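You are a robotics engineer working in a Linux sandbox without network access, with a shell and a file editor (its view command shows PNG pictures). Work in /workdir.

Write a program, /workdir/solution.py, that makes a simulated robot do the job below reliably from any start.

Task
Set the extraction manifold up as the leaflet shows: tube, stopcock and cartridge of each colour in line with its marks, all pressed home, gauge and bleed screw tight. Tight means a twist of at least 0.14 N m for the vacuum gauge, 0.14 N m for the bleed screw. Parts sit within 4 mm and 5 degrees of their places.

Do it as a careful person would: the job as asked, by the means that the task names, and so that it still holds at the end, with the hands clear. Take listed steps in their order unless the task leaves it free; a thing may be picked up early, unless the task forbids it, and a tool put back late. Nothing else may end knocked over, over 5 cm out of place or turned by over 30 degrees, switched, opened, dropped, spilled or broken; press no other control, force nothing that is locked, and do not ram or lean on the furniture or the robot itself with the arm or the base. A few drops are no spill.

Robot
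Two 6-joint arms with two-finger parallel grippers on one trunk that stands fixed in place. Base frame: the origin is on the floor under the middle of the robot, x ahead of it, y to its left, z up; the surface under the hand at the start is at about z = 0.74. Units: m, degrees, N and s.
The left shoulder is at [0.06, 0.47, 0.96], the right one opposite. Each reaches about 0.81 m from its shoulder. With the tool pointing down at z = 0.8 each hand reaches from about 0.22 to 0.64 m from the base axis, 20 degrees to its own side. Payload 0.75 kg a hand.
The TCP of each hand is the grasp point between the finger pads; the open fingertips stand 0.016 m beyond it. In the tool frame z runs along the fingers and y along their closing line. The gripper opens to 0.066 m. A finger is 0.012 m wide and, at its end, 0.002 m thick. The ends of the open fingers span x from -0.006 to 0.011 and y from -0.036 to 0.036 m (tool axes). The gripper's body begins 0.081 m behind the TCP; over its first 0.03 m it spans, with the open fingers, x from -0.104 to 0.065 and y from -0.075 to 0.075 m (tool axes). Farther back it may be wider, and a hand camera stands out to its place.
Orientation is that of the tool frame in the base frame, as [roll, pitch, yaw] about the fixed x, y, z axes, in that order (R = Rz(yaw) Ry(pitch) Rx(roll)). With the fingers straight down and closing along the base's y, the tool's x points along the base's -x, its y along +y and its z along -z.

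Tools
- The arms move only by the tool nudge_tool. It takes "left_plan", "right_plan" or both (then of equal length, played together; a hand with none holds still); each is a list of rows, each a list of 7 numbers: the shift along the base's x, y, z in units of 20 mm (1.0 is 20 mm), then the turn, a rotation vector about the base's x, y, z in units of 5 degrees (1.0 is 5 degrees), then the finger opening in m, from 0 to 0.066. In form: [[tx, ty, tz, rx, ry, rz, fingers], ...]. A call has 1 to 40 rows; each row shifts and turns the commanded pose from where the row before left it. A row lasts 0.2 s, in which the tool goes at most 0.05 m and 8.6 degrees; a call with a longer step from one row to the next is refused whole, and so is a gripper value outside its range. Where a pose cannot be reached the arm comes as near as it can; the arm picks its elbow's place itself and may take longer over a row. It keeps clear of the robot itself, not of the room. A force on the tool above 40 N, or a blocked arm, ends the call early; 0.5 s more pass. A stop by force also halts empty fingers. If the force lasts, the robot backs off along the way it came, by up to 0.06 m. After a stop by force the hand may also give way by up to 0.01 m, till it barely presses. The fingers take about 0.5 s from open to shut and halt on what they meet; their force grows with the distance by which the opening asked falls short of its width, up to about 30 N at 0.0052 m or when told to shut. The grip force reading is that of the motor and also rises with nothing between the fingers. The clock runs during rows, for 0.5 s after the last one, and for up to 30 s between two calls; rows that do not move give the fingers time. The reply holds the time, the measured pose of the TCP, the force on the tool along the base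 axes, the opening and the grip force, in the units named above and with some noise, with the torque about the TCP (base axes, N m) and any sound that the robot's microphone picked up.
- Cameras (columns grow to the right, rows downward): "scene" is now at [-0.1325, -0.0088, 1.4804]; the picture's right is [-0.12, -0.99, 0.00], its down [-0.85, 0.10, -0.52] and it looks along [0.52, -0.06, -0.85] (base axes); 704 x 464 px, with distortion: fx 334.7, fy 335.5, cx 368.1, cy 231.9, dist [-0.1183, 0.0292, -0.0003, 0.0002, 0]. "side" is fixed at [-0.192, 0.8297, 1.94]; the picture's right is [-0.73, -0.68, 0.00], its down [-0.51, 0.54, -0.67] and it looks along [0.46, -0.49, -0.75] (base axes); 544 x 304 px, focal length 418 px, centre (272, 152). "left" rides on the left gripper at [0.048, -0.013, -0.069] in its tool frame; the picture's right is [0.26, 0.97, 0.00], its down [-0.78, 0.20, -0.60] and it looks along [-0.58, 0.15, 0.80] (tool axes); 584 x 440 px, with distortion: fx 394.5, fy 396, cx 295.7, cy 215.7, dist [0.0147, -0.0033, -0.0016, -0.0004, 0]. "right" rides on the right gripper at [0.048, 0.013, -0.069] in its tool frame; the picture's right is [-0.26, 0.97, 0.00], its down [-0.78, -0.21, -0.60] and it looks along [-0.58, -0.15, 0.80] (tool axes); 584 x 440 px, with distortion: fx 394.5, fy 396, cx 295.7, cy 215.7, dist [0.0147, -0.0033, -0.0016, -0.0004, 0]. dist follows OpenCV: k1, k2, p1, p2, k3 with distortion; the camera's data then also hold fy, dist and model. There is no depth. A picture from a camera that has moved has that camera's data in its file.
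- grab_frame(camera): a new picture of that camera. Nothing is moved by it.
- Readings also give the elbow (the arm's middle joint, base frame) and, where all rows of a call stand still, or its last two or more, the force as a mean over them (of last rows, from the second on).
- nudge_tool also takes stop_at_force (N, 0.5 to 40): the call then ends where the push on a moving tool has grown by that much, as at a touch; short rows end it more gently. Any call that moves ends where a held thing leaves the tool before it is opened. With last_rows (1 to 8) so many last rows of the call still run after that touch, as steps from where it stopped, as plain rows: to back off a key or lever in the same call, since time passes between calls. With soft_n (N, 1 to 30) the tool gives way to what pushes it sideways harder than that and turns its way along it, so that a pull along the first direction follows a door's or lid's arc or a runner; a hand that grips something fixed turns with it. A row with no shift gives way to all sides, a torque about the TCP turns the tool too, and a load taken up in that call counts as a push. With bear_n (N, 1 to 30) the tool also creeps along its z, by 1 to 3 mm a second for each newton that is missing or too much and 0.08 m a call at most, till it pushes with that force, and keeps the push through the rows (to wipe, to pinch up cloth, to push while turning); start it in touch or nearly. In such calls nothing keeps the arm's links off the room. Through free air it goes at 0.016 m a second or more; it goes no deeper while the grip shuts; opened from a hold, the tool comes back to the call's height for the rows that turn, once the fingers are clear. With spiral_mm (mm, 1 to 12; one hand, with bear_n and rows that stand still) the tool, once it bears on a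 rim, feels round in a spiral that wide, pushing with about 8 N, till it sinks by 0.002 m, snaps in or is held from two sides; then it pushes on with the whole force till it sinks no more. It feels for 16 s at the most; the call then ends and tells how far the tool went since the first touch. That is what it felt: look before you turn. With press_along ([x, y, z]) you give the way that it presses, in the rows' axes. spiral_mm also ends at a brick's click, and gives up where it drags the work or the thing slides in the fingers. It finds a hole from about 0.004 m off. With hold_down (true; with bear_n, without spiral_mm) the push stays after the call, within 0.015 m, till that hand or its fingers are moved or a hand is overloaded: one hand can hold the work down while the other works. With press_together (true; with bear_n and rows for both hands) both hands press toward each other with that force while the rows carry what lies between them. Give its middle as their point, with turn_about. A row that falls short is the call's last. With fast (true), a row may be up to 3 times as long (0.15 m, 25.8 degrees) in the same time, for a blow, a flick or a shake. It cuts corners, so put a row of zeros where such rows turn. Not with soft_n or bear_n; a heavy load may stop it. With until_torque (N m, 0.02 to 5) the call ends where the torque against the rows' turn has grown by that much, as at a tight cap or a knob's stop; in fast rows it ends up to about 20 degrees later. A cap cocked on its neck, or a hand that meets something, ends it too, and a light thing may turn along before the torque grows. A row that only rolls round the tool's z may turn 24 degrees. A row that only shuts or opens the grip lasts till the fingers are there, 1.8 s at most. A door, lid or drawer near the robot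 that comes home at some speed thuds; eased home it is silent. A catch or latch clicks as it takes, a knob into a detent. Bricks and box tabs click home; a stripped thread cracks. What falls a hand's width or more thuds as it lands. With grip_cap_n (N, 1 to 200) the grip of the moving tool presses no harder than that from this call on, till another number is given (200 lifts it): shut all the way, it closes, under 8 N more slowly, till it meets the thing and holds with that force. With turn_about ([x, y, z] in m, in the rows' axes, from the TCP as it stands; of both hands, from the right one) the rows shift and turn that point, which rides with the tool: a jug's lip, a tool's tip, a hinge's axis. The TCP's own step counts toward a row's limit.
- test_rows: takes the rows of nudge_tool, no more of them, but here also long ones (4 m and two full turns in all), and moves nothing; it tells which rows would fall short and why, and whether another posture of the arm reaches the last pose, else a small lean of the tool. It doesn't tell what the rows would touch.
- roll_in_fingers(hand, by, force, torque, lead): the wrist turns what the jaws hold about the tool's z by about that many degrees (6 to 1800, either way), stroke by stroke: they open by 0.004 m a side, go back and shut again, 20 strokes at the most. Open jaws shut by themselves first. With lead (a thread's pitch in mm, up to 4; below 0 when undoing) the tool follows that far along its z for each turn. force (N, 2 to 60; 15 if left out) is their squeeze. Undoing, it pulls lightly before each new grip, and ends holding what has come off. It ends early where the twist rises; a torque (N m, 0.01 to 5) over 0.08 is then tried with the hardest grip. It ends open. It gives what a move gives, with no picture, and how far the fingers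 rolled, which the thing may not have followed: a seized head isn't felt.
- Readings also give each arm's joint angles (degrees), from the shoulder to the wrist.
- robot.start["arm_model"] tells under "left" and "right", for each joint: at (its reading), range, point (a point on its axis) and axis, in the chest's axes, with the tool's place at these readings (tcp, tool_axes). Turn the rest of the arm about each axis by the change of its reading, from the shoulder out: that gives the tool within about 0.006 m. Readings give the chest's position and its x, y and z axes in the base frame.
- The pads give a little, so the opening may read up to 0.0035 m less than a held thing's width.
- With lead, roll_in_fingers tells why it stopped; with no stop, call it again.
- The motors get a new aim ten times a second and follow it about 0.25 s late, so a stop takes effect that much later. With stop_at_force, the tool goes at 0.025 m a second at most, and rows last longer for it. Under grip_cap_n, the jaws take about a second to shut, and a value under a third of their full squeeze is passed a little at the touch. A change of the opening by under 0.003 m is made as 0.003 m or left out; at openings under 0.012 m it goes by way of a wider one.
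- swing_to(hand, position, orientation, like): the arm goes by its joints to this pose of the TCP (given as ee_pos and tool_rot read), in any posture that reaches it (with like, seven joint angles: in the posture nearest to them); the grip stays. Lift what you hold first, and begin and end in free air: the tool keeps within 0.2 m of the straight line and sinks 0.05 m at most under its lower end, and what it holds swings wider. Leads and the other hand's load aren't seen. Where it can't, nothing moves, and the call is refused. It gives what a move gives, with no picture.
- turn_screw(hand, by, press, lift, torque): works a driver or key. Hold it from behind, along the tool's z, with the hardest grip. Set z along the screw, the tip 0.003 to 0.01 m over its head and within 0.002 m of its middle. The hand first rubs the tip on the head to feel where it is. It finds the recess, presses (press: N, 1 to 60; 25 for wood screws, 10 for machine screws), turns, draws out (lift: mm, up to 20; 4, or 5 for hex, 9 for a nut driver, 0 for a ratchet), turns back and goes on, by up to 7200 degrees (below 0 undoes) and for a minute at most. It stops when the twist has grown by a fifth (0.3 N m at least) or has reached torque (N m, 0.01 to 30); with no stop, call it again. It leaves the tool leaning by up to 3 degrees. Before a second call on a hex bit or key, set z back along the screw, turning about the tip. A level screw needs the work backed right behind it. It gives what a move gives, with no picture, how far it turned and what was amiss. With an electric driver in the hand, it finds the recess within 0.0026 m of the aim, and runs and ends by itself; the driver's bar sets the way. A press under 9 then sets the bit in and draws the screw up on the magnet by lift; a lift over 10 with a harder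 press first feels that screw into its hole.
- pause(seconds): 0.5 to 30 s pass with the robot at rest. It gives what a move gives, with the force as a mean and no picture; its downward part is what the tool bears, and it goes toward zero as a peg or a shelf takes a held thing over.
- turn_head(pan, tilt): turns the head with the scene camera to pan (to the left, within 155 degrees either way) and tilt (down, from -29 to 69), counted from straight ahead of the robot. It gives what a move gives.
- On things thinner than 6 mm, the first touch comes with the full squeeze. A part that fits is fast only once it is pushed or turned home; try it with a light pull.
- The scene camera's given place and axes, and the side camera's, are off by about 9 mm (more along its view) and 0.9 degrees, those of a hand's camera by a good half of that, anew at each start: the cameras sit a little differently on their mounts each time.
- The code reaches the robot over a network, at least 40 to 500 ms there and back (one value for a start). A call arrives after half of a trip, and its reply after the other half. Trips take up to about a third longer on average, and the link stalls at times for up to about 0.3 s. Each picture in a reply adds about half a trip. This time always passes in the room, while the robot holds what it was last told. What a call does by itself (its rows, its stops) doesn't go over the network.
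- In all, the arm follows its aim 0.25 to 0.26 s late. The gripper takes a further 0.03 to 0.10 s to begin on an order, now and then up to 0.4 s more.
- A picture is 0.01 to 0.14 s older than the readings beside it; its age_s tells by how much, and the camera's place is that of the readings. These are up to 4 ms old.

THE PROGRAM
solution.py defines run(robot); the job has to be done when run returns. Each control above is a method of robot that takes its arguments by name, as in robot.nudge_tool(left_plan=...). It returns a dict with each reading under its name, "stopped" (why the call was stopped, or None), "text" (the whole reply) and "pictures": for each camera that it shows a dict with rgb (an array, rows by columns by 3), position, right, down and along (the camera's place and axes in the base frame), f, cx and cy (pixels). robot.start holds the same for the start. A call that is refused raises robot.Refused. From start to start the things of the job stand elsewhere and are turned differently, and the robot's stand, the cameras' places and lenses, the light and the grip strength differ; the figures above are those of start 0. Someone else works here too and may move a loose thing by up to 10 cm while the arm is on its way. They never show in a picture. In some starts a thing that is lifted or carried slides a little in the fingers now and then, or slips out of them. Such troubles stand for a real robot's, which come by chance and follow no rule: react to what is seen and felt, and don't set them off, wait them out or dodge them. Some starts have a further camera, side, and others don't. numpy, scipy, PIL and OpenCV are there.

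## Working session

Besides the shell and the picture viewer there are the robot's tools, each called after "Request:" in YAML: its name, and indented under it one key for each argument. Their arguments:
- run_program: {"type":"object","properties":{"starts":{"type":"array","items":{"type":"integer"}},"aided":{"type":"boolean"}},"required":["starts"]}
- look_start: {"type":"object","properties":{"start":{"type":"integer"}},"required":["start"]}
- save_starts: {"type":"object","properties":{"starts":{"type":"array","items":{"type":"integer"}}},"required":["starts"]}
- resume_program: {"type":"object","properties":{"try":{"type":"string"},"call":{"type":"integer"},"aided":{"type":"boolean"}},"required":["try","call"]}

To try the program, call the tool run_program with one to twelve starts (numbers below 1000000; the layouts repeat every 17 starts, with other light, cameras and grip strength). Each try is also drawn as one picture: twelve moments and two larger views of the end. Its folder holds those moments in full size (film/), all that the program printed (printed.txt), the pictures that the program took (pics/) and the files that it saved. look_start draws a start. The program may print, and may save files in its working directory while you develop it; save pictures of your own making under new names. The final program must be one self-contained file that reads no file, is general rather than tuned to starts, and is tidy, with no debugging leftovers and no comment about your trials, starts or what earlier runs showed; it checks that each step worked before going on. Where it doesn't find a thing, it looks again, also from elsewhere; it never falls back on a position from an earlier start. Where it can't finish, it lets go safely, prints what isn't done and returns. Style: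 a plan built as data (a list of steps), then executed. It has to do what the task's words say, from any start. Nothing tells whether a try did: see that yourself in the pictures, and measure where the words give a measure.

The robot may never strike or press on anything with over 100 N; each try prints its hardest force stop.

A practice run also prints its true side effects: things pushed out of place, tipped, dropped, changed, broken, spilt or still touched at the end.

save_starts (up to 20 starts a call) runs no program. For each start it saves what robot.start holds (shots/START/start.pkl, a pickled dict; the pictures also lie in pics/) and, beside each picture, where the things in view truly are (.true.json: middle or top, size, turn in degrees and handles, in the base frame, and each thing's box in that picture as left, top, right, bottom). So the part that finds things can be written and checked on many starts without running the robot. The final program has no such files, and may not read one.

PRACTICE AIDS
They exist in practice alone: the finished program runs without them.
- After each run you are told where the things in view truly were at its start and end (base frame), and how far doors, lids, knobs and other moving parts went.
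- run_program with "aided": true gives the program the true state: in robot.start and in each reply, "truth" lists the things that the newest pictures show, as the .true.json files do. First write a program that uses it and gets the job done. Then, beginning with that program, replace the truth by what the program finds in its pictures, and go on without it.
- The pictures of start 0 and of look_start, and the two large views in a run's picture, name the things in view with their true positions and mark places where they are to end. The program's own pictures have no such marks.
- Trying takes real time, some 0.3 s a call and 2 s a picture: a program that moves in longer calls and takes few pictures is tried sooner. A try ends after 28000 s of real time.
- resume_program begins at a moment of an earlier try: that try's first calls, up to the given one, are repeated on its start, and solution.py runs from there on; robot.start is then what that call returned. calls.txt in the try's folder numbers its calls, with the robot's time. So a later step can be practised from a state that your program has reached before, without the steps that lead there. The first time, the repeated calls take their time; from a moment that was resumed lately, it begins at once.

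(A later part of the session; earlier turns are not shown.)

```bash
cd /workdir/dev; cat p5_arm.py p6_bench.py p7_hand.py
```

```text
# ----------------------------------------------------------------------------------------------
# The arms
# ----------------------------------------------------------------------------------------------

WIDEST = 0.066
# Its weight lets each joint sag below its command, and friction leaves it some play about that.
SAG = np.radians([0.0, -0.9, -0.5, 0.0, 0.1, 0.0])
PLAY = np.radians([0.14, 1.2, 0.25, 0.17, 0.3, 0.15])
SAG_DOUBT = np.radians([0.08, 0.4, 0.3, 0.3, 0.3, 0.1])
STIFFNESS = np.degrees([3.3, 3.3, 4.9, 2.0, 2.0, 2.0])
# How much the end of a move scatters, and how far off the command may be after a call led by force.
SCATTER = np.r_[[0.7 * MM] * 3, np.radians([0.14] * 3)]
AIM_DOUBT = np.r_[[8 * MM] * 3, np.radians([1.0] * 3)]


def spin(axis, angle):
    return turn(np.eye(3)[axis] * angle)


def heading_of(tool):
    return np.degrees(np.arctan2(-tool[0, 1], tool[1, 1]))


class Linkage:
    """The geometry of an arm: waist, shoulder, elbow and a spherical wrist."""

    def __init__(self, start, side):
        model = start["arm_model"][side]
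        points = np.array(model["point"])
        self.shoulder = np.array(start["chest position"]) + points[1]
        self.upper, self.fore, self.hand = np.linalg.norm(
            np.diff([points[1], points[3], points[5], model["tcp"]], axis=0), axis=1)
        self.crank = np.arccos((points[3] - points[1])[2] / self.upper) * np.sign(
            np.cross(UP, points[3] - points[1]) @ model["axis"][1]) - np.radians(model["at"][1])
        self.limits = np.radians(np.delete(model["range"], 2, 0))

    def tool(self, joints):
        waist = spin(2, joints[0])
        upper, fore = waist @ spin(1, joints[1] + self.crank), waist @ spin(1, joints[1] + joints[2])
        rotation = fore @ spin(2, joints[3]) @ spin(1, joints[4]) @ spin(2, joints[5])
        return pose(self.shoulder + self.upper * upper[:, 2] + self.fore * fore[:, 2] + self.hand * rotation[:, 2],
                    rotation)

    def stretch(self, tools):
        """The wrist's distance from the shoulder, as a share of the most there can be."""
        wrists = tools[..., :3, 3] - self.hand * tools[..., :3, 2]
        return np.linalg.norm(wrists - self.shoulder, axis=-1) / (self.upper + self.fore)

    def joints(self, tool):
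        x, y, z = tool[:3, 3] - self.hand * tool[:3, 2] - self.shoulder
        distance = min(np.sqrt(x * x + y * y + z * z), 0.998 * (self.upper + self.fore))
        slope = np.arctan2(np.hypot(x, y), z)
        upper = slope - np.arccos((distance ** 2 + self.upper ** 2 - self.fore ** 2) / (2 * distance * self.upper))
        fore = slope + np.arccos((distance ** 2 + self.fore ** 2 - self.upper ** 2) / (2 * distance * self.fore))
        waist = np.arctan2(y, x)
        wrist = (spin(2, waist) @ spin(1, fore)).T @ tool[:3, :3]
        return np.array([waist, upper - self.crank, fore - upper + self.crank, np.arctan2(wrist[1, 2], wrist[0, 2]),
                         np.arccos(np.clip(wrist[2, 2], -1, 1)), np.arctan2(wrist[2, 1], -wrist[2, 0])])

    def jacobian(self, joints):
        base = self.tool(joints)
        moved = [self.tool(joints + 1e-5 * axis) for axis in np.eye(6)]
        return np.array([np.r_[m[:3, 3] - base[:3, 3], turn_vector(m[:3, :3] @ base[:3, :3].T)] for m in moved]).T / 1e-5

    def between(self, start, end, step):
        """Poses from start to end, turning the way round that the wrist allows."""
        rolled = self.joints(end) - self.joints(start)
        swing = np.degrees(rolled[0] - rolled[5])
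        swing = np.radians(swing + wrap(heading_of(end) - heading_of(start) - swing))
        rest = turn_vector(spin(2, -swing) @ end[:3, :3] @ start[:3, :3].T)
        shift = end[:3, 3] - start[:3, 3]
        count = int(max(np.linalg.norm(shift), 0.27 * np.hypot(swing, np.linalg.norm(rest))) / step) + 1
        return [pose(start[:3, 3] + t * shift, spin(2, t * swing) @ turn(t * rest) @ start[:3, :3])
                for t in np.arange(1, count + 1) / count]


class Arm:
    """Moves one arm to poses as its motors read them. A Kalman filter follows the sag and the play of
    its joints, and the error in what it takes the standing command to be."""

    def __init__(self, robot, side):
        self.robot, self.side = robot, side
        self.linkage = Linkage(robot.start, side)
        self.note(robot.start)
        self.opening, self.sag, self.play = WIDEST, SAG, PLAY
        self.doubt = np.diag(np.r_[SAG_DOUBT, 0.3 * PLAY, np.zeros(6)] ** 2)
        self.forget_aim()

    def note(self, reply):
        rotation = Rotation.from_euler("xyz", reply[self.side + "_tool_rot"], degrees=True).as_matrix()
        self.reading = pose(reply[self.side + "_ee_pos"], rotation)
        self.joints = self.linkage.joints(self.reading)
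        self.width, self.reply = reply[self.side + "_grip_width"], reply
        return reply

    def forget_aim(self):
        """For when the robot has moved its command by itself."""
        self.aim = self.linkage.tool(self.joints + self.sag)
        self.doubt[12:], self.doubt[:, 12:] = 0, 0
        self.doubt[12:, 12:] = np.diag(AIM_DOUBT ** 2)

    def send(self, aims, **options):
        """Commands one pose after the other; returns why the robot stopped, if it did."""
        rows = []
        for aim in aims:
            shift, swing = aim[:3, 3] - self.aim[:3, 3], turn_vector(aim[:3, :3] @ self.aim[:3, :3].T)
            parts = int(max(np.linalg.norm(shift) / 0.048, np.degrees(np.linalg.norm(swing)) / 8.3)) + 1
            rows += [[*map(float, np.r_[shift / 0.02, np.degrees(swing) / 5] / parts), self.opening]] * parts
            self.aim = aim
        for first in range(0, len(rows), 40):
            reply = self.note(self.robot.nudge_tool(**{self.side + "_plan": rows[first:first + 40]}, **options))
            if reply["stopped"]:
                self.forget_aim()
                return reply["stopped"]
        return None

    def glide(self, *targets, step=25 * MM, free=True, **options):
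        """Goes through the targets on straight lines. In free air the miss at the end is learnt from."""
        path = [self.reading]
        for target in targets:
            path += self.linkage.between(path[-1], target, step)
        began, last, way, aims = self.joints, self.joints, np.zeros(6), []
        for joints in map(self.linkage.joints, path[1:]):
            moving = np.abs(joints - last) > np.radians(0.06)
            way = np.where(moving, np.sign(joints - last), way)
            if not aims:
                aims.append(self.linkage.tool(last + self.sag + 0.8 * way * self.play))
            last = np.where(moving, joints, last)
            aims.append(self.linkage.tool(last + self.sag + way * self.play))
        stopped = self.send(aims + aims[-1:], **options)
        change = min(np.abs(self.joints - began).max() / np.radians(40), 1)
        self.doubt[:12, :12] += np.diag(np.r_[SAG_DOUBT, 0.2 * PLAY] ** 2) * (change ** 2 + 0.003)
        if free and not stopped:
            moved = self.joints - began
            self._learn(np.where(way, way, np.sign(moved) * (np.abs(moved) > np.radians(0.2))))
        return stopped

    def _learn(self, way):
        """A joint that has just moved stands at one end of its play."""
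        known, to_joints = way != 0, np.linalg.inv(self.linkage.jacobian(self.joints))
        slopes = np.hstack([np.eye(6), np.diag(way), -to_joints])[known]
        surprise = (self.linkage.joints(self.aim) - self.joints - self.sag - way * self.play)[known]
        noise = (to_joints * SCATTER ** 2) @ to_joints.T + np.eye(6) * np.radians(0.07) ** 2
        gain = self.doubt @ slopes.T @ np.linalg.inv(slopes @ self.doubt @ slopes.T + noise[np.ix_(known, known)])
        sag, play, shift, swing = np.split(gain @ surprise, [6, 12, 15])
        self.doubt = self.doubt - gain @ slopes @ self.doubt
        self.sag, self.play = self.sag + sag, np.clip(self.play + play, 0.2 * PLAY, 3 * PLAY)
        self.aim = pose(self.aim[:3, 3] + shift, turn(swing) @ self.aim[:3, :3])

    def miss(self, target, point=(0, 0, 0)):
        """How far a point of the tool is from where the target puts it; height counts half, and a
        degree as a millimetre."""
        swing = np.degrees(np.linalg.norm(turn_vector(target[:3, :3] @ self.reading[:3, :3].T)))
        return max(np.linalg.norm((apply(target, point) - apply(self.reading, point)) * (1, 1, 0.5)), swing * MM)

    def reach(self, *targets, within=2 * MM, step=25 * MM, point=(0, 0, 0)):
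        """Glides through the targets and corrects until the last one is met."""
        for attempt in range(6):
            if attempt and self.miss(targets[-1], point) < within:
                break
            stopped = self.glide(*(targets[-1:] if attempt else targets), step=step)
            if stopped:
                raise Trouble(f"the {self.side} arm was stopped: {stopped}")

    def grip(self, opening, **options):
        self.opening = float(np.clip(opening, 0, WIDEST))
        self.send([self.aim], **options)

    def press(self, *forces):
        """Leans straight down with one force after the other, until something snaps home; tells if it did."""
        rest, give = self.linkage.joints(self.aim), -self.linkage.jacobian(self.joints)[2] / STIFFNESS
        for last, force in zip((0, *forces), forces):
            ramp_up = np.interp(range(1, 6), (0, 3), (last, force))
            stopped = self.send([self.linkage.tool(rest + give * share) for share in ramp_up])
            snapped = "snap" in self.reply["text"]
            if stopped or snapped:
                break
        self.glide(self.reading, free=False)
        return snapped
# ----------------------------------------------------------------------------------------------
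# The map of the bench
# ----------------------------------------------------------------------------------------------

MAP_CENTRE, MAP_REACH, MAP_CELL = np.array([0.5, 0.0]), np.array([0.4, 0.75]), 5 * MM


def silhouette(picture, thing, grow):
    """The pixels that a thing may cover."""
    pixels = picture.project(apply(thing.frame, thing.model.corners)).clip(-2000, 2000)
    mask = np.zeros(picture.colours.shape[:2], np.uint8)
    cv2.fillConvexPoly(mask, cv2.convexHull(np.rint(pixels).astype(np.int32)), 1)
    return cv2.dilate(mask, np.ones((2 * grow + 1, 2 * grow + 1))) > 0


class Bench:
    """Where the things stand, and where the bench is bare."""

    def __init__(self, robot):
        self.robot = robot
        self.tank, self.carrier, self.lid, self.leaflet = make_tank(), make_carrier(), make_lid(), make_leaflet()
        self.racks = [make_rack(kind) for kind in RACKS]
        self.bare = None

    @property
    def things(self):
        """All that is not in a hand."""
        return [t for t in (self.tank, self.carrier, self.lid, *self.racks, self.leaflet) if t.frame is not None]

    def survey(self):
        """Finds all things in the scene camera's picture; returns those that it doesn't find."""
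        picture = Picture(self.robot.grab_frame(camera="scene")["pictures"]["scene"])
        kinds = kinds_in(picture)
        bare, missing = kinds["bench"].copy(), []
        for group in ([self.lid], [self.tank], [self.carrier], list(self.racks), [self.leaflet]):
            while group:
                (score, frame), thing = max(((self._search(picture, kinds, t), t) for t in group), key=lambda f: f[0][0])
                group.remove(thing)
                thing.frame, thing.score = frame, score
                if score < 0.3:
                    missing.append(thing)
                elif thing is not self.leaflet:
                    bare[silhouette(picture, thing, 3)] = 1
                    for image in kinds.values():
                        image[silhouette(picture, thing, 0)] = 0
        xs, ys = [np.arange(c - r, c + r, MAP_CELL) for c, r in zip(MAP_CENTRE, MAP_REACH)]
        pixels = picture.project(np.stack(np.meshgrid(xs, ys, [BENCH], indexing="ij"), -1)[:, :, 0])
        self.bare = cv2.medianBlur(((picture.sample(pixels, bare) > 0.5) & picture.shows(pixels)).astype(np.uint8), 3)
        return missing

    def _search(self, picture, kinds, thing):
        if thing is self.leaflet:
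            return search_bench(picture, kinds, thing.probes, (0.8, 0), (0.2, 0.4), np.arange(-120, -59, 3), 6 * MM, 1)[0]
        yaws = np.arange(0, 360, 4) if thing in (self.lid, self.carrier) else np.arange(-180, 0, 4)
        score, frame = search_bench(picture, kinds, thing.probes, (0.48, 0), (0.3, 0.58), yaws, 4 * MM, 1)[0]
        return search_bench(picture, kinds, thing.probes, frame[:2, 3], (0.01, 0.01),
                            yaw_of(frame) + np.arange(-5, 6), 1.5 * MM, 1)[0]
# ----------------------------------------------------------------------------------------------
# The hands: arms that see
# ----------------------------------------------------------------------------------------------

STRETCH = 0.975
# Slack of a fit (mm, degrees) and its searches (pixels): at a first look, and at a look soon after another.
FIRST_LOOK = {"slack": (12, 12, 6, 2, 2, 4), "searches": (48, 16, 6, 4)}
FAR_LOOK = {"slack": (15, 15, 10, 3, 3, 5), "searches": (40, 12, 6, 4)}
NEXT_LOOK = {"slack": (4, 4, 3, 0.7, 0.7, 1), "searches": (16, 6, 4)}
Load = namedtuple("Load", "model grip taken")


def hand_points(opening):
    """Points all over the fingers, the camera and the front of the gripper, in the tool's axes."""
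    points = []
    for z in np.arange(16, -61, -5.0):
        half, thick = min(5 + 0.28 * (16 - z), 17.6) + 10 * (z < -32), min(1.7 + 0.436 * (16 - z), 26)
        middle = max(3.5 - 0.078 * (16 - z), 0)
        points += [(middle + x, side * (opening / MM / 2 + y), z)
                   for side in (1, -1) for x in (-half, 0, half) for y in (0.1 * (16 - z), thick)]
    points += [(x, y, z) for x, z in ((32, -82), (48, -69), (66, -56), (78, -74)) for y in np.arange(-36, 37, 9)]
    points += [(x, y, -81) for x in np.linspace(-104, 65, 9) for y in np.linspace(-75, 75, 9)]
    return np.array(points) * MM


def stretch_cost(stretch):
    return 30 * np.maximum(stretch - 0.9, 0) ** 2 + 10 * np.maximum(0.42 - stretch, 0) ** 2


def sound(fit):
    return fit.support > 0.45 and fit.weakest > 0.25 and fit.doubt < 2.5 * MM


class Hand(Arm):
    """An arm that works in the map's axes, with its readings corrected by what its camera sees."""

    def __init__(self, robot, side, bench):
        super().__init__(robot, side)
        self.bench = bench
        self.skew, self.offset = np.eye(3), np.zeros(3)
        self.load = None
        self.mount, self.bench_colour, self.mount_support = None, None, 0.0
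        self.calibrate(robot.start["pictures"][side])

    def calibrate(self, data):
        """Learns from a picture of the open fingers how the camera really sits on the hand."""
        picture = Picture(data)
        picture.frame = inverse(self.reading) @ picture.frame
        fit = Fit(picture, fingers(WIDEST), [], np.eye(4), (8, 8, 8, 0.7, 0.7, 0.7), searches=(64, 24, 8, 4))
        if fit.support >= self.mount_support:
            self.mount, self.bench_colour = inverse(fit.frame) @ picture.frame, picture.bench
            self.mount_support = fit.support

    @property
    def tool(self):
        return pose(self.reading[:3, 3] + self.offset, self.skew @ self.reading[:3, :3])

    def raw(self, targets):
        """The readings at which the tool is at the targets."""
        readings = np.array(targets)
        readings[..., :3, 3] -= self.offset
        readings[..., :3, :3] = self.skew.T @ readings[..., :3, :3]
        return readings

    def stretch(self, targets):
        return self.linkage.stretch(self.raw(targets))

    def bearing(self, place):
        """The heading from the shoulder to a place."""
        x, y = place[:2] - self.linkage.shoulder[:2]
        return np.degrees(np.arctan2(y, x))

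    # Seeing

    def grab(self):
        return self.robot.grab_frame(camera=self.side)["pictures"][self.side]

    def picture(self):
        return Picture(self.grab(), self.tool @ self.mount, self.bench_colour)

    def scene(self, without):
        """What the camera may see besides one model."""
        scene = [(fingers(self.width), self.tool)]
        scene += [(t.model, t.frame) for t in self.bench.things if np.linalg.norm((t.frame - self.tool)[:3, 3]) < 0.55]
        if self.load:
            scene.append((self.load.model, self.tool @ self.load.grip))
        return [(model, frame) for model, frame in scene if model is not without]

    def find(self, picture, thing, focus=(0, 0, 0), manner=FIRST_LOOK, others=()):
        """The fit of a thing at its place on the map or else some way from it, if there is a sound one."""
        others = self.scene(thing.model) + list(others)
        fit = Fit(picture, thing.model, others, thing.frame, pivot=focus, **manner)
        if not sound(fit):
            guesses = search_bench(picture, kinds_in(picture), thing.probes, thing.frame[:2, 3], (0.12, 0.12),
                                   yaw_of(thing.frame) + np.arange(-30, 31, 3), 3 * MM, base=thing.frame[2, 3])
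            fits = [Fit(picture, thing.model, others, guess, pivot=focus, **FIRST_LOOK) for _, guess in guesses]
            fit = max(fits, key=lambda f: sound(f) * f.support)
        return fit if sound(fit) else None

    def settle(self, thing, seen, yaw_known=False):
        """The thing stands level at a known height, which corrects the hand; the hand then places the thing."""
        in_tool = inverse(self.tool) @ seen
        upright = planar(0, 0, yaw_of(thing.frame if yaw_known else seen))[:3, :3]
        self.skew = upright @ seen[:3, :3].T @ self.skew
        self.offset[2] += thing.frame[2, 3] - (self.tool @ in_tool)[2, 3]
        thing.move_to(self.tool @ in_tool)

    def look(self, thing, focus=(0, 0, 0), manner=NEXT_LOOK):
        """Places the thing anew on the map, and the load in the hand, from one picture."""
        picture = self.picture()
        if self.load:
            self.regard_load(picture)
        fit = self.find(picture, thing, focus, manner)
        if not fit:
            raise Lost(thing)
        self.settle(thing, fit.frame)
        return fit

    def regard_load(self, picture):
        """Sees how the load sits now; it can only slide and turn in the plane of the pads."""
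        model, grip, taken = self.load
        tool = inverse(taken)
        fits = []
        for slack, searches in (((2, 1.2, 2, 1.2, 3, 2), (16, 6, 4)), ((5, 1.2, 8, 1.2, 10, 6), (56, 16, 6, 4))):
            fits.append(Fit(picture, model, self.scene(model), self.tool @ taken, slack, tool[:3, 3], searches, tool[:3, :3]))
            if fits[-1].weakest > 0.4:
                break
        fit = max(fits, key=lambda f: f.support)
        if fit.support > 0.35:
            grip = inverse(self.tool) @ fit.frame
            self.load = Load(model, grip, taken if fit is fits[0] else grip)
        return fit

    def view(self, place, heading, tilt, distance):
        """A pose from which the place shows just beyond the gap between the fingertips."""
        ray = unit(np.array([20, 0, 16]) * MM - self.mount[:3, 3])
        return self.within_reach(tool_pose(place, heading, tilt) @ pose(-self.mount[:3, 3] - distance * ray))

    # Moving

    def within_reach(self, target):
        """The target, drawn toward the shoulder as far as need be."""
        while self.stretch(target) > STRETCH:
            target = pose(unit((self.linkage.shoulder - target[:3, 3]) * (1, 1, 0)) * 5 * MM) @ target
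        return target

    def strain(self, target):
        """What it costs the arm to be at the target; infinite if it cannot."""
        joints, stretch = self.linkage.joints(self.raw(target)), self.stretch(target)
        low, high = self.linkage.limits.T
        if stretch > STRETCH + 0.01 or joints[4] < np.radians(25) or min(*(joints - low), *(high - joints)) < np.radians(8):
            return np.inf
        return stretch_cost(stretch) + 0.03 * joints[5] ** 2

    def clearance(self, tools, points, without=()):
        """How near the points, given in the tool's axes, come to the bench or to a thing on it."""
        points = np.vstack([apply(tool, points) for tool in tools])
        least = points[:, 2].min() - BENCH
        for thing in self.bench.things:
            if thing not in without:
                local = apply(inverse(thing.frame), points)
                corners = thing.bulk.corners
                near = ((local > corners.min(0) - least) & (local < corners.max(0) + least)).all(1)
                least = min(least, thing.bulk.gap(local[near]).min(initial=least))
        return least

    def go(self, *targets, within=2 * MM, **options):
        self.reach(*self.raw(targets), within=within, **options)

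    def travel(self, target, within=4 * MM):
        """Goes to the target, rising as far as it takes to pass over everything on the way."""
        start, points = self.tool, hand_points(self.opening)
        if self.load:
            points = np.vstack([points, apply(self.load.grip, self.load.model.edges(UP)[0][::4])])
        for height in np.arange(max(start[2, 3], target[2, 3]), BENCH + 0.4, 0.015):
            first, last = [lift(height - end[2, 3]) @ end for end in (start, target)]
            route = [self.within_reach(p) for p in [first] + self.linkage.between(first, last, 20 * MM)]
            if self.clearance(route, points) > 18 * MM:
                break
        self.go(*route, target, within=within, step=40 * MM)

    def park(self):
        x, y, _ = self.linkage.shoulder
        self.travel(tool_pose((x + 0.24, y, BENCH + 0.29), 0), within=40 * MM)
```

```bash
cd /workdir/dev; cat p8_racks.py p9_plan.py
```

```text
# ----------------------------------------------------------------------------------------------
# Reading the racks
# ----------------------------------------------------------------------------------------------

def shown(picture, kinds, frame, points, kind):
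    """For each row of points of a thing (mm), how much of it looks like a kind of surface."""
    pixels = picture.project(apply(frame, np.array(points) * MM))
    return (picture.sample(pixels, kinds[kind]) * picture.shows(pixels)).mean(1)


def read_rack(picture, kinds, others, kind, rough):
    """Takes the rack for one of this kind; returns how well that holds, the rack and its fit."""
    rack = make_rack(kind)
    frame = search_bench(picture, kinds, rack.probes, rough[:2, 3], (0.045, 0.045),
                         yaw_of(rough) + np.arange(-10, 11, 2), 2 * MM, 1)[0][1]
    slots, certainty = (np.arange(5) - 2) * RACK_PITCH, 1.0
    for _ in range(2):
        if kind != "screw":
            band = [[(x + dx, 0, RACKS[kind][3] + BANDS[kind] + dz) for dx in (-3, 0, 3) for dz in (-5, -2, 2, 5)]
                    for x in slots]
            evidence = np.array([shown(picture, kinds, frame, band, colour) for colour in COLOURS]).T
            order = linear_sum_assignment(-evidence)[1]
            rack, certainty = make_rack(kind, [COLOURS[k] for k in order]), np.sort(evidence[range(5), order])[1]
        fit = Fit(picture, rack.model, others, frame, **FIRST_LOOK)
        frame = fit.frame
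    if kind == "stopcock":
        handles = [[(x, -13, z) for z in (20, 23, 26)] for x in slots]
        certainty = min(certainty, shown(picture, kinds, frame, handles, "vivid").mean())
    return sound(fit) * (certainty > 0.3) * fit.support, rack, fit


def inspect_rack(hand, rack):
    """Learns from close by what a rack holds. Its direction on the map corrects the hand's."""
    place = rack.frame[:3, 3] + UP * 0.6 * rack.model.corners[:, 2].max()
    facing = hand.bearing(place) + wrap(2 * (yaw_of(rack.frame) + 90 - hand.bearing(place))) / 2
    turned = rack.frame @ planar(0, 0, 180)
    readings = [("screw", rack.frame), ("screw", turned)] if GAUGE in rack.holds else [
        ("tube", rack.frame), ("cartridge", rack.frame), ("stopcock", rack.frame), ("stopcock", turned)]
    for swing, tilt, distance in ((0, 25, 0.235), (20, 15, 0.27), (-20, 30, 0.25)):
        hand.travel(hand.view(place, facing + swing, tilt, distance), within=10 * MM)
        picture = hand.picture()
        kinds, others = kinds_in(picture), hand.scene(rack.model)
        (score, read, fit), frame = max(((read_rack(picture, kinds, others, *r), r[1]) for r in readings),
                                        key=lambda found: found[0][0])
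        if score > 0.7:
            read.frame = frame
            hand.bench.racks[hand.bench.racks.index(rack)] = read
            hand.settle(read, fit.frame, yaw_known=True)
            return read
    raise Lost(rack)
# ----------------------------------------------------------------------------------------------
# Choosing grasps, and where the tank should stand
# ----------------------------------------------------------------------------------------------

PAD = np.array([2, 0, 6]) * MM
# How high a thing is taken, how wide it is there and how far the fingers open for it (mm); from which
# sides (None if it is round) and with what tilts; how high over its seat it meets the mouth (mm).
Handling = namedtuple("Handling", "height width opening headings tilts entry")
HANDLING = {
    "carrier": Handling(54, 38, 56, (0, 180), (0, 8, 16, 24, -8, -16, -24), 89),
    "tube": Handling(67, 16, 25, None, (0, 8, 16, 24), 48),
    "lid": Handling(51, 26, 44, (0, 180), (0, 10, 20, 30, -10, -20, -30), 27),
    "gauge": Handling(30, 40, 54, None, (0, 10, 20, 30, 40), 8),
    "bleed screw": Handling(28, 25.4, 40, None, (0, 10, 20, 30, 40), 8),
    "stopcock": Handling(29, 12, 23, (90, 78, 102, 65, 115, -90, -65, -115), (0, 10, 20, 28, 35), 8),
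    "cartridge": Handling(58, 15.3, 26, None, (0, 10, 20, 28, 35, 42), 8),
}
HOVER = 30 * MM
# Where the open tank may be taken by a wall: x, y, heading, the most tilt, and what a metre of way costs there.
Wall = namedtuple("Wall", "x y heading tilt price")
LONG_WALLS = [Wall(x * way, y, 90 - 90 * way, 40 if x == -100 else 28, 1 + abs(x) / 25)
              for x in (-100, -55, 0, 55, 100) for y in (-36, 36) for way in (1, -1)]
END_WALLS = [Wall(x, 0, heading, 40, 7) for x in (-137, 137) for heading in (90, -90)]
WALL_HEIGHT, REGRASP = 88, 0.3


def held_at(point, heading, tilt):
    """The tool's pose when its pads hold the point (mm)."""
    return tool_pose(np.array(point) * MM, heading, tilt) @ pose(-PAD)


def grips_for(kind):
    """The tool's poses in a thing's axes, each with a cost for being awkward."""
    handling = HANDLING[kind]
    for heading in handling.headings or (0,):
        for tilt in handling.tilts:
            aside = abs(heading - 90) if kind == "stopcock" else 0
            yield held_at((0, 0, handling.height), heading, tilt), 0.15 * (tilt / 40) ** 2 + 0.05 * (tilt < 0) + aside / 1500


class Stands:
    """Places and directions that a thing may have on the bench, as arrays that broadcast."""

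    def __init__(self, x, y, yaw, limit=STRETCH):
        self.x, self.y, self.yaw, self.limit = x, y, yaw, limit

    @classmethod
    def at(cls, frame):
        return cls(*frame[:2, 3], yaw_of(frame))

    def place(self, point):
        cos, sin = np.cos(np.radians(self.yaw)), np.sin(np.radians(self.yaw))
        return self.x + cos * point[0] - sin * point[1], self.y + sin * point[0] + cos * point[1]

    def strain(self, hand, seat, grip, is_round=False, most_roll=150):
        """What it costs the hand to hold a thing at that seat of each stand; infinite if it cannot."""
        wrist = grip @ pose(-UP * hand.linkage.hand)
        x, y, z = hand.linkage.shoulder + hand.offset + hand.linkage.hand * (UP - hand.skew.T @ UP) * (-1, -1, 0)
        xs, ys = self.place((seat if is_round else seat @ wrist)[:3, 3])
        away = np.hypot(xs - x, ys - y) + is_round * wrist[0, 3]
        stretch = np.hypot(away, BENCH + (seat @ wrist)[2, 3] - z) / (hand.linkage.upper + hand.linkage.fore)
        roll = 0 if is_round else wrap(np.degrees(np.arctan2(ys - y, xs - x)) - self.yaw - heading_of(seat @ grip))
        return np.where((stretch < self.limit) & (np.abs(roll) < most_roll), stretch_cost(stretch), np.inf)

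    def room(self, free):
        """How far the tank at each stand is from the nearest place on the map that is not free."""
        distances = cv2.distanceTransform(np.pad(free, 1), cv2.DIST_L2, 5)[1:-1, 1:-1]
        distances = (distances - cv2.distanceTransform(1 - free, cv2.DIST_L2, 5)) * MAP_CELL
        least = np.inf
        for point in product(np.linspace(-0.14, 0.14, 13), (-0.039, 0, 0.039)):
            cells = [np.rint((v - corner) / MAP_CELL).astype(int).clip(0, count - 1)
                     for v, corner, count in zip(self.place(point), MAP_CENTRE - MAP_REACH, free.shape)]
            least = np.minimum(least, distances[cells[0], cells[1]])
        return least


def footprints(things, margin=0.0):
    """The cells of the map that the things stand on."""
    covered = np.zeros(np.rint(2 * MAP_REACH / MAP_CELL).astype(int), np.uint8)
    for thing in things:
        cells = (apply(thing.frame, thing.outline(margin))[:, :2] - MAP_CENTRE + MAP_REACH) / MAP_CELL
        cv2.fillConvexPoly(covered, np.rint(cells[:, ::-1] * 16).astype(np.int32), 1, shift=4)
    return covered


class Errand(namedtuple("Errand", "kind source part target seat")):
    """A thing or a part of one (then source is its rack) that goes to a seat, given in the target's axes."""

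    @property
    def name(self):
        return f"{self.part.colour} {self.kind}" if self.kind in BANDS else self.kind

    @property
    def start(self):
        """Where it is, in its source's axes."""
        return self.source.seat(self.part) if self.part else np.eye(4)

    @property
    def entry(self):
        return HANDLING[self.kind].entry * MM

    def effort(self, hands, stands):
        """What the errand costs, at best, with the tank at each stand."""
        handling, best = HANDLING[self.kind], np.inf
        is_round, over = handling.headings is None, lift(self.entry + HOVER + STACKING[self.target.name]) @ self.seat
        for hand, (grip, awkward) in product(hands, grips_for(self.kind)):
            fetch = Stands.at(self.source.frame).strain(hand, lift(0.04) @ self.start, grip, is_round)
            if np.isfinite(fetch):
                best = np.minimum(best, fetch + awkward + stands.strain(hand, over, grip, is_round))
        if self.part in (GAUGE, BLEED):
            upright = held_at((0, 0, handling.height), 0, 0)
            best = best + np.minimum(*[2 * stands.strain(hand, over, upright, True) for hand in hands])
        return best


class Stations:
    """Plans the moves of the open tank, on a grid of stands that has its present one in it."""

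    def __init__(self, bench, hands):
        self.bench, self.hands = bench, hands
        (x, y), yaw = bench.tank.frame[:2, 3], yaw_of(bench.tank.frame)
        xs, ys = [v + 0.02 * np.arange(min(round((low - v) / 0.02), 0), max(round((high - v) / 0.02), 0) + 1)
                  for v, low, high in ((x, 0.26, 0.62), (y, -0.24, 0.24))]
        self.shape = (36, len(xs), len(ys))
        self.here = [np.ravel_multi_index((k, np.abs(xs - x).argmin(), np.abs(ys - y).argmin()), self.shape)
                     for k in (0, 18)]
        limit = np.full(self.shape, STRETCH - 0.02)
        limit.flat[self.here] = STRETCH
        self.stands = Stands(xs[:, None], ys, yaw + 10.0 * np.arange(36)[:, None, None], limit)

    def frame(self, index):
        k, i, j = np.unravel_index(index, self.shape)
        return planar(self.stands.x[i, 0], self.stands.y[j], self.stands.yaw[k, 0, 0], BENCH)

    def next_move(self, phases):
        """Each phase is a list of errands. Returns whether the tank is better taken the other way round,
        and the first move as (hand, wall, frames), which is None if it may stay."""
        bench, costs = self.bench, 0.0
        ground = cv2.erode(bench.bare, np.ones((5, 5)))
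        for index in reversed(range(len(phases))):
            gone = [errand.source for phase in phases[:index] for errand in phase if not errand.part]
            obstacles = [t for t in bench.things if t not in bench.tank.stack and t not in gone]
            room = self.stands.room(ground & ~footprints(obstacles) | footprints([bench.tank]))
            empty = bench.carrier in obstacles
            costs, leads, holds = self._spread(costs + self._cost(phases[index], room), room, LONG_WALLS + END_WALLS * empty)
        node = min(self.here[:1 + empty], key=lambda here: costs.flat[here])
        if not np.isfinite(costs.flat[node]):
            raise Trouble("there is no way to bring the tank within reach")
        turned, node, count, frames = node != self.here[0], leads[node], costs.size, []
        hold = holds[node // count - 1] if node >= count else None
        while node >= count:
            frames.append(self.frame(node % count))
            node = leads[node]
        return turned, hold and (*hold, frames)

    def _cost(self, errands, room):
        """The cost of a phase at each stand; the hands need some room round the racks they take from."""
        cost = 0.3 * ramp(room, 0.02, -0.01) ** 2
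        for kind in {errand.kind for errand in errands}:
            alike = sorted((e for e in errands if e.kind == kind), key=lambda e: e.seat[0, 3])
            cost = cost + np.maximum(*[e.effort(self.hands, self.stands) for e in (alike[0], alike[-1])])
            if alike[0].part:
                apart = self.stands.room(1 - footprints([alike[0].source]))
                cost = cost + 0.4 * ramp(apart, 0.04 if kind == "tube" else 0.08, 0) ** 2
        return cost

    def _spread(self, goal_costs, room, walls):
        """The least cost from each stand on, by way of holds on the tank's walls and the moves they allow.
        Nodes are the stands, first with no hold and then with each; leads gives the next node on the way."""
        count, cells = goal_costs.size, np.arange(goal_costs.size).reshape(self.shape)
        toll = np.where(room > -0.015, 1 + 60 * ramp(room, 0.025, -0.015) ** 3, np.inf)
        holds, edges = [], []
        for hand, wall in product(self.hands, walls):
            grip = held_at((wall.x, wall.y, WALL_HEIGHT + 15), wall.heading, wall.tilt)
            strain = self.stands.strain(hand, np.eye(4), grip, most_roll=115)
            rate = (toll * (wall.price + 3 * strain)).ravel()
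            holds.append((hand, wall))
            first, able = len(holds) * count, np.flatnonzero(np.isfinite(rate))
            edges += [(able + first, able, REGRASP + strain.flat[able]), (able, able + first, np.full(len(able), 1e-6))]
            for step in ((1, 0, 0), (0, 1, 0), (0, 0, 1), (0, 1, 1), (0, 1, -1)):
                others = np.roll(np.pad(cells, ((0, 0), (1, 1), (1, 1)), constant_values=-1), step, (0, 1, 2))
                others = others[:, 1:-1, 1:-1].ravel()[able]
                joined = (others >= 0) & np.isfinite(rate[others])
                ends = able[joined], others[joined]
                weights = 0.01 * np.linalg.norm(step) * (rate[ends[0]] + rate[ends[1]])
                edges += [(ends[0] + first, ends[1] + first, weights), (ends[1] + first, ends[0] + first, weights)]
        goal, goals = (len(holds) + 1) * count, np.flatnonzero(np.isfinite(goal_costs))
        edges.append((np.full(len(goals), goal), goals, goal_costs.flat[goals] + 1e-6))
        sources, targets, weights = map(np.concatenate, zip(*edges))
        costs, leads = dijkstra(csr_matrix((weights, (sources, targets)), (goal + 1, goal + 1)), indices=goal,
                                return_predecessors=True)
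        return costs[:count].reshape(self.shape), np.where(leads == goal, -1, leads), holds


def errands_for(bench):
    """For each kind of thing, the errands that are still to be done."""
    seats = {"tube": (bench.carrier, 4), "gauge": (bench.lid, 42), "bleed screw": (bench.lid, 42),
             "stopcock": (bench.lid, 42), "cartridge": (bench.lid, 70)}
    errands = {kind: [] for kind in HANDLING}
    for thing in (bench.carrier, bench.lid):
        if thing not in bench.tank.stack:
            errands[thing.name].append(Errand(thing.name, thing, None, bench.tank, lift(STACKING[thing.name])))
    for rack in bench.racks:
        for part in rack.holds:
            target, z = seats[part.kind]
            x = (COLOURS.index(part.colour) - 2) * PORT_PITCH if part.kind in BANDS else THREAD_X * (1 - 2 * (part == GAUGE))
            errands[part.kind].append(Errand(part.kind, rack, part, target, pose((x * MM, 0, z * MM))))
    return errands
```

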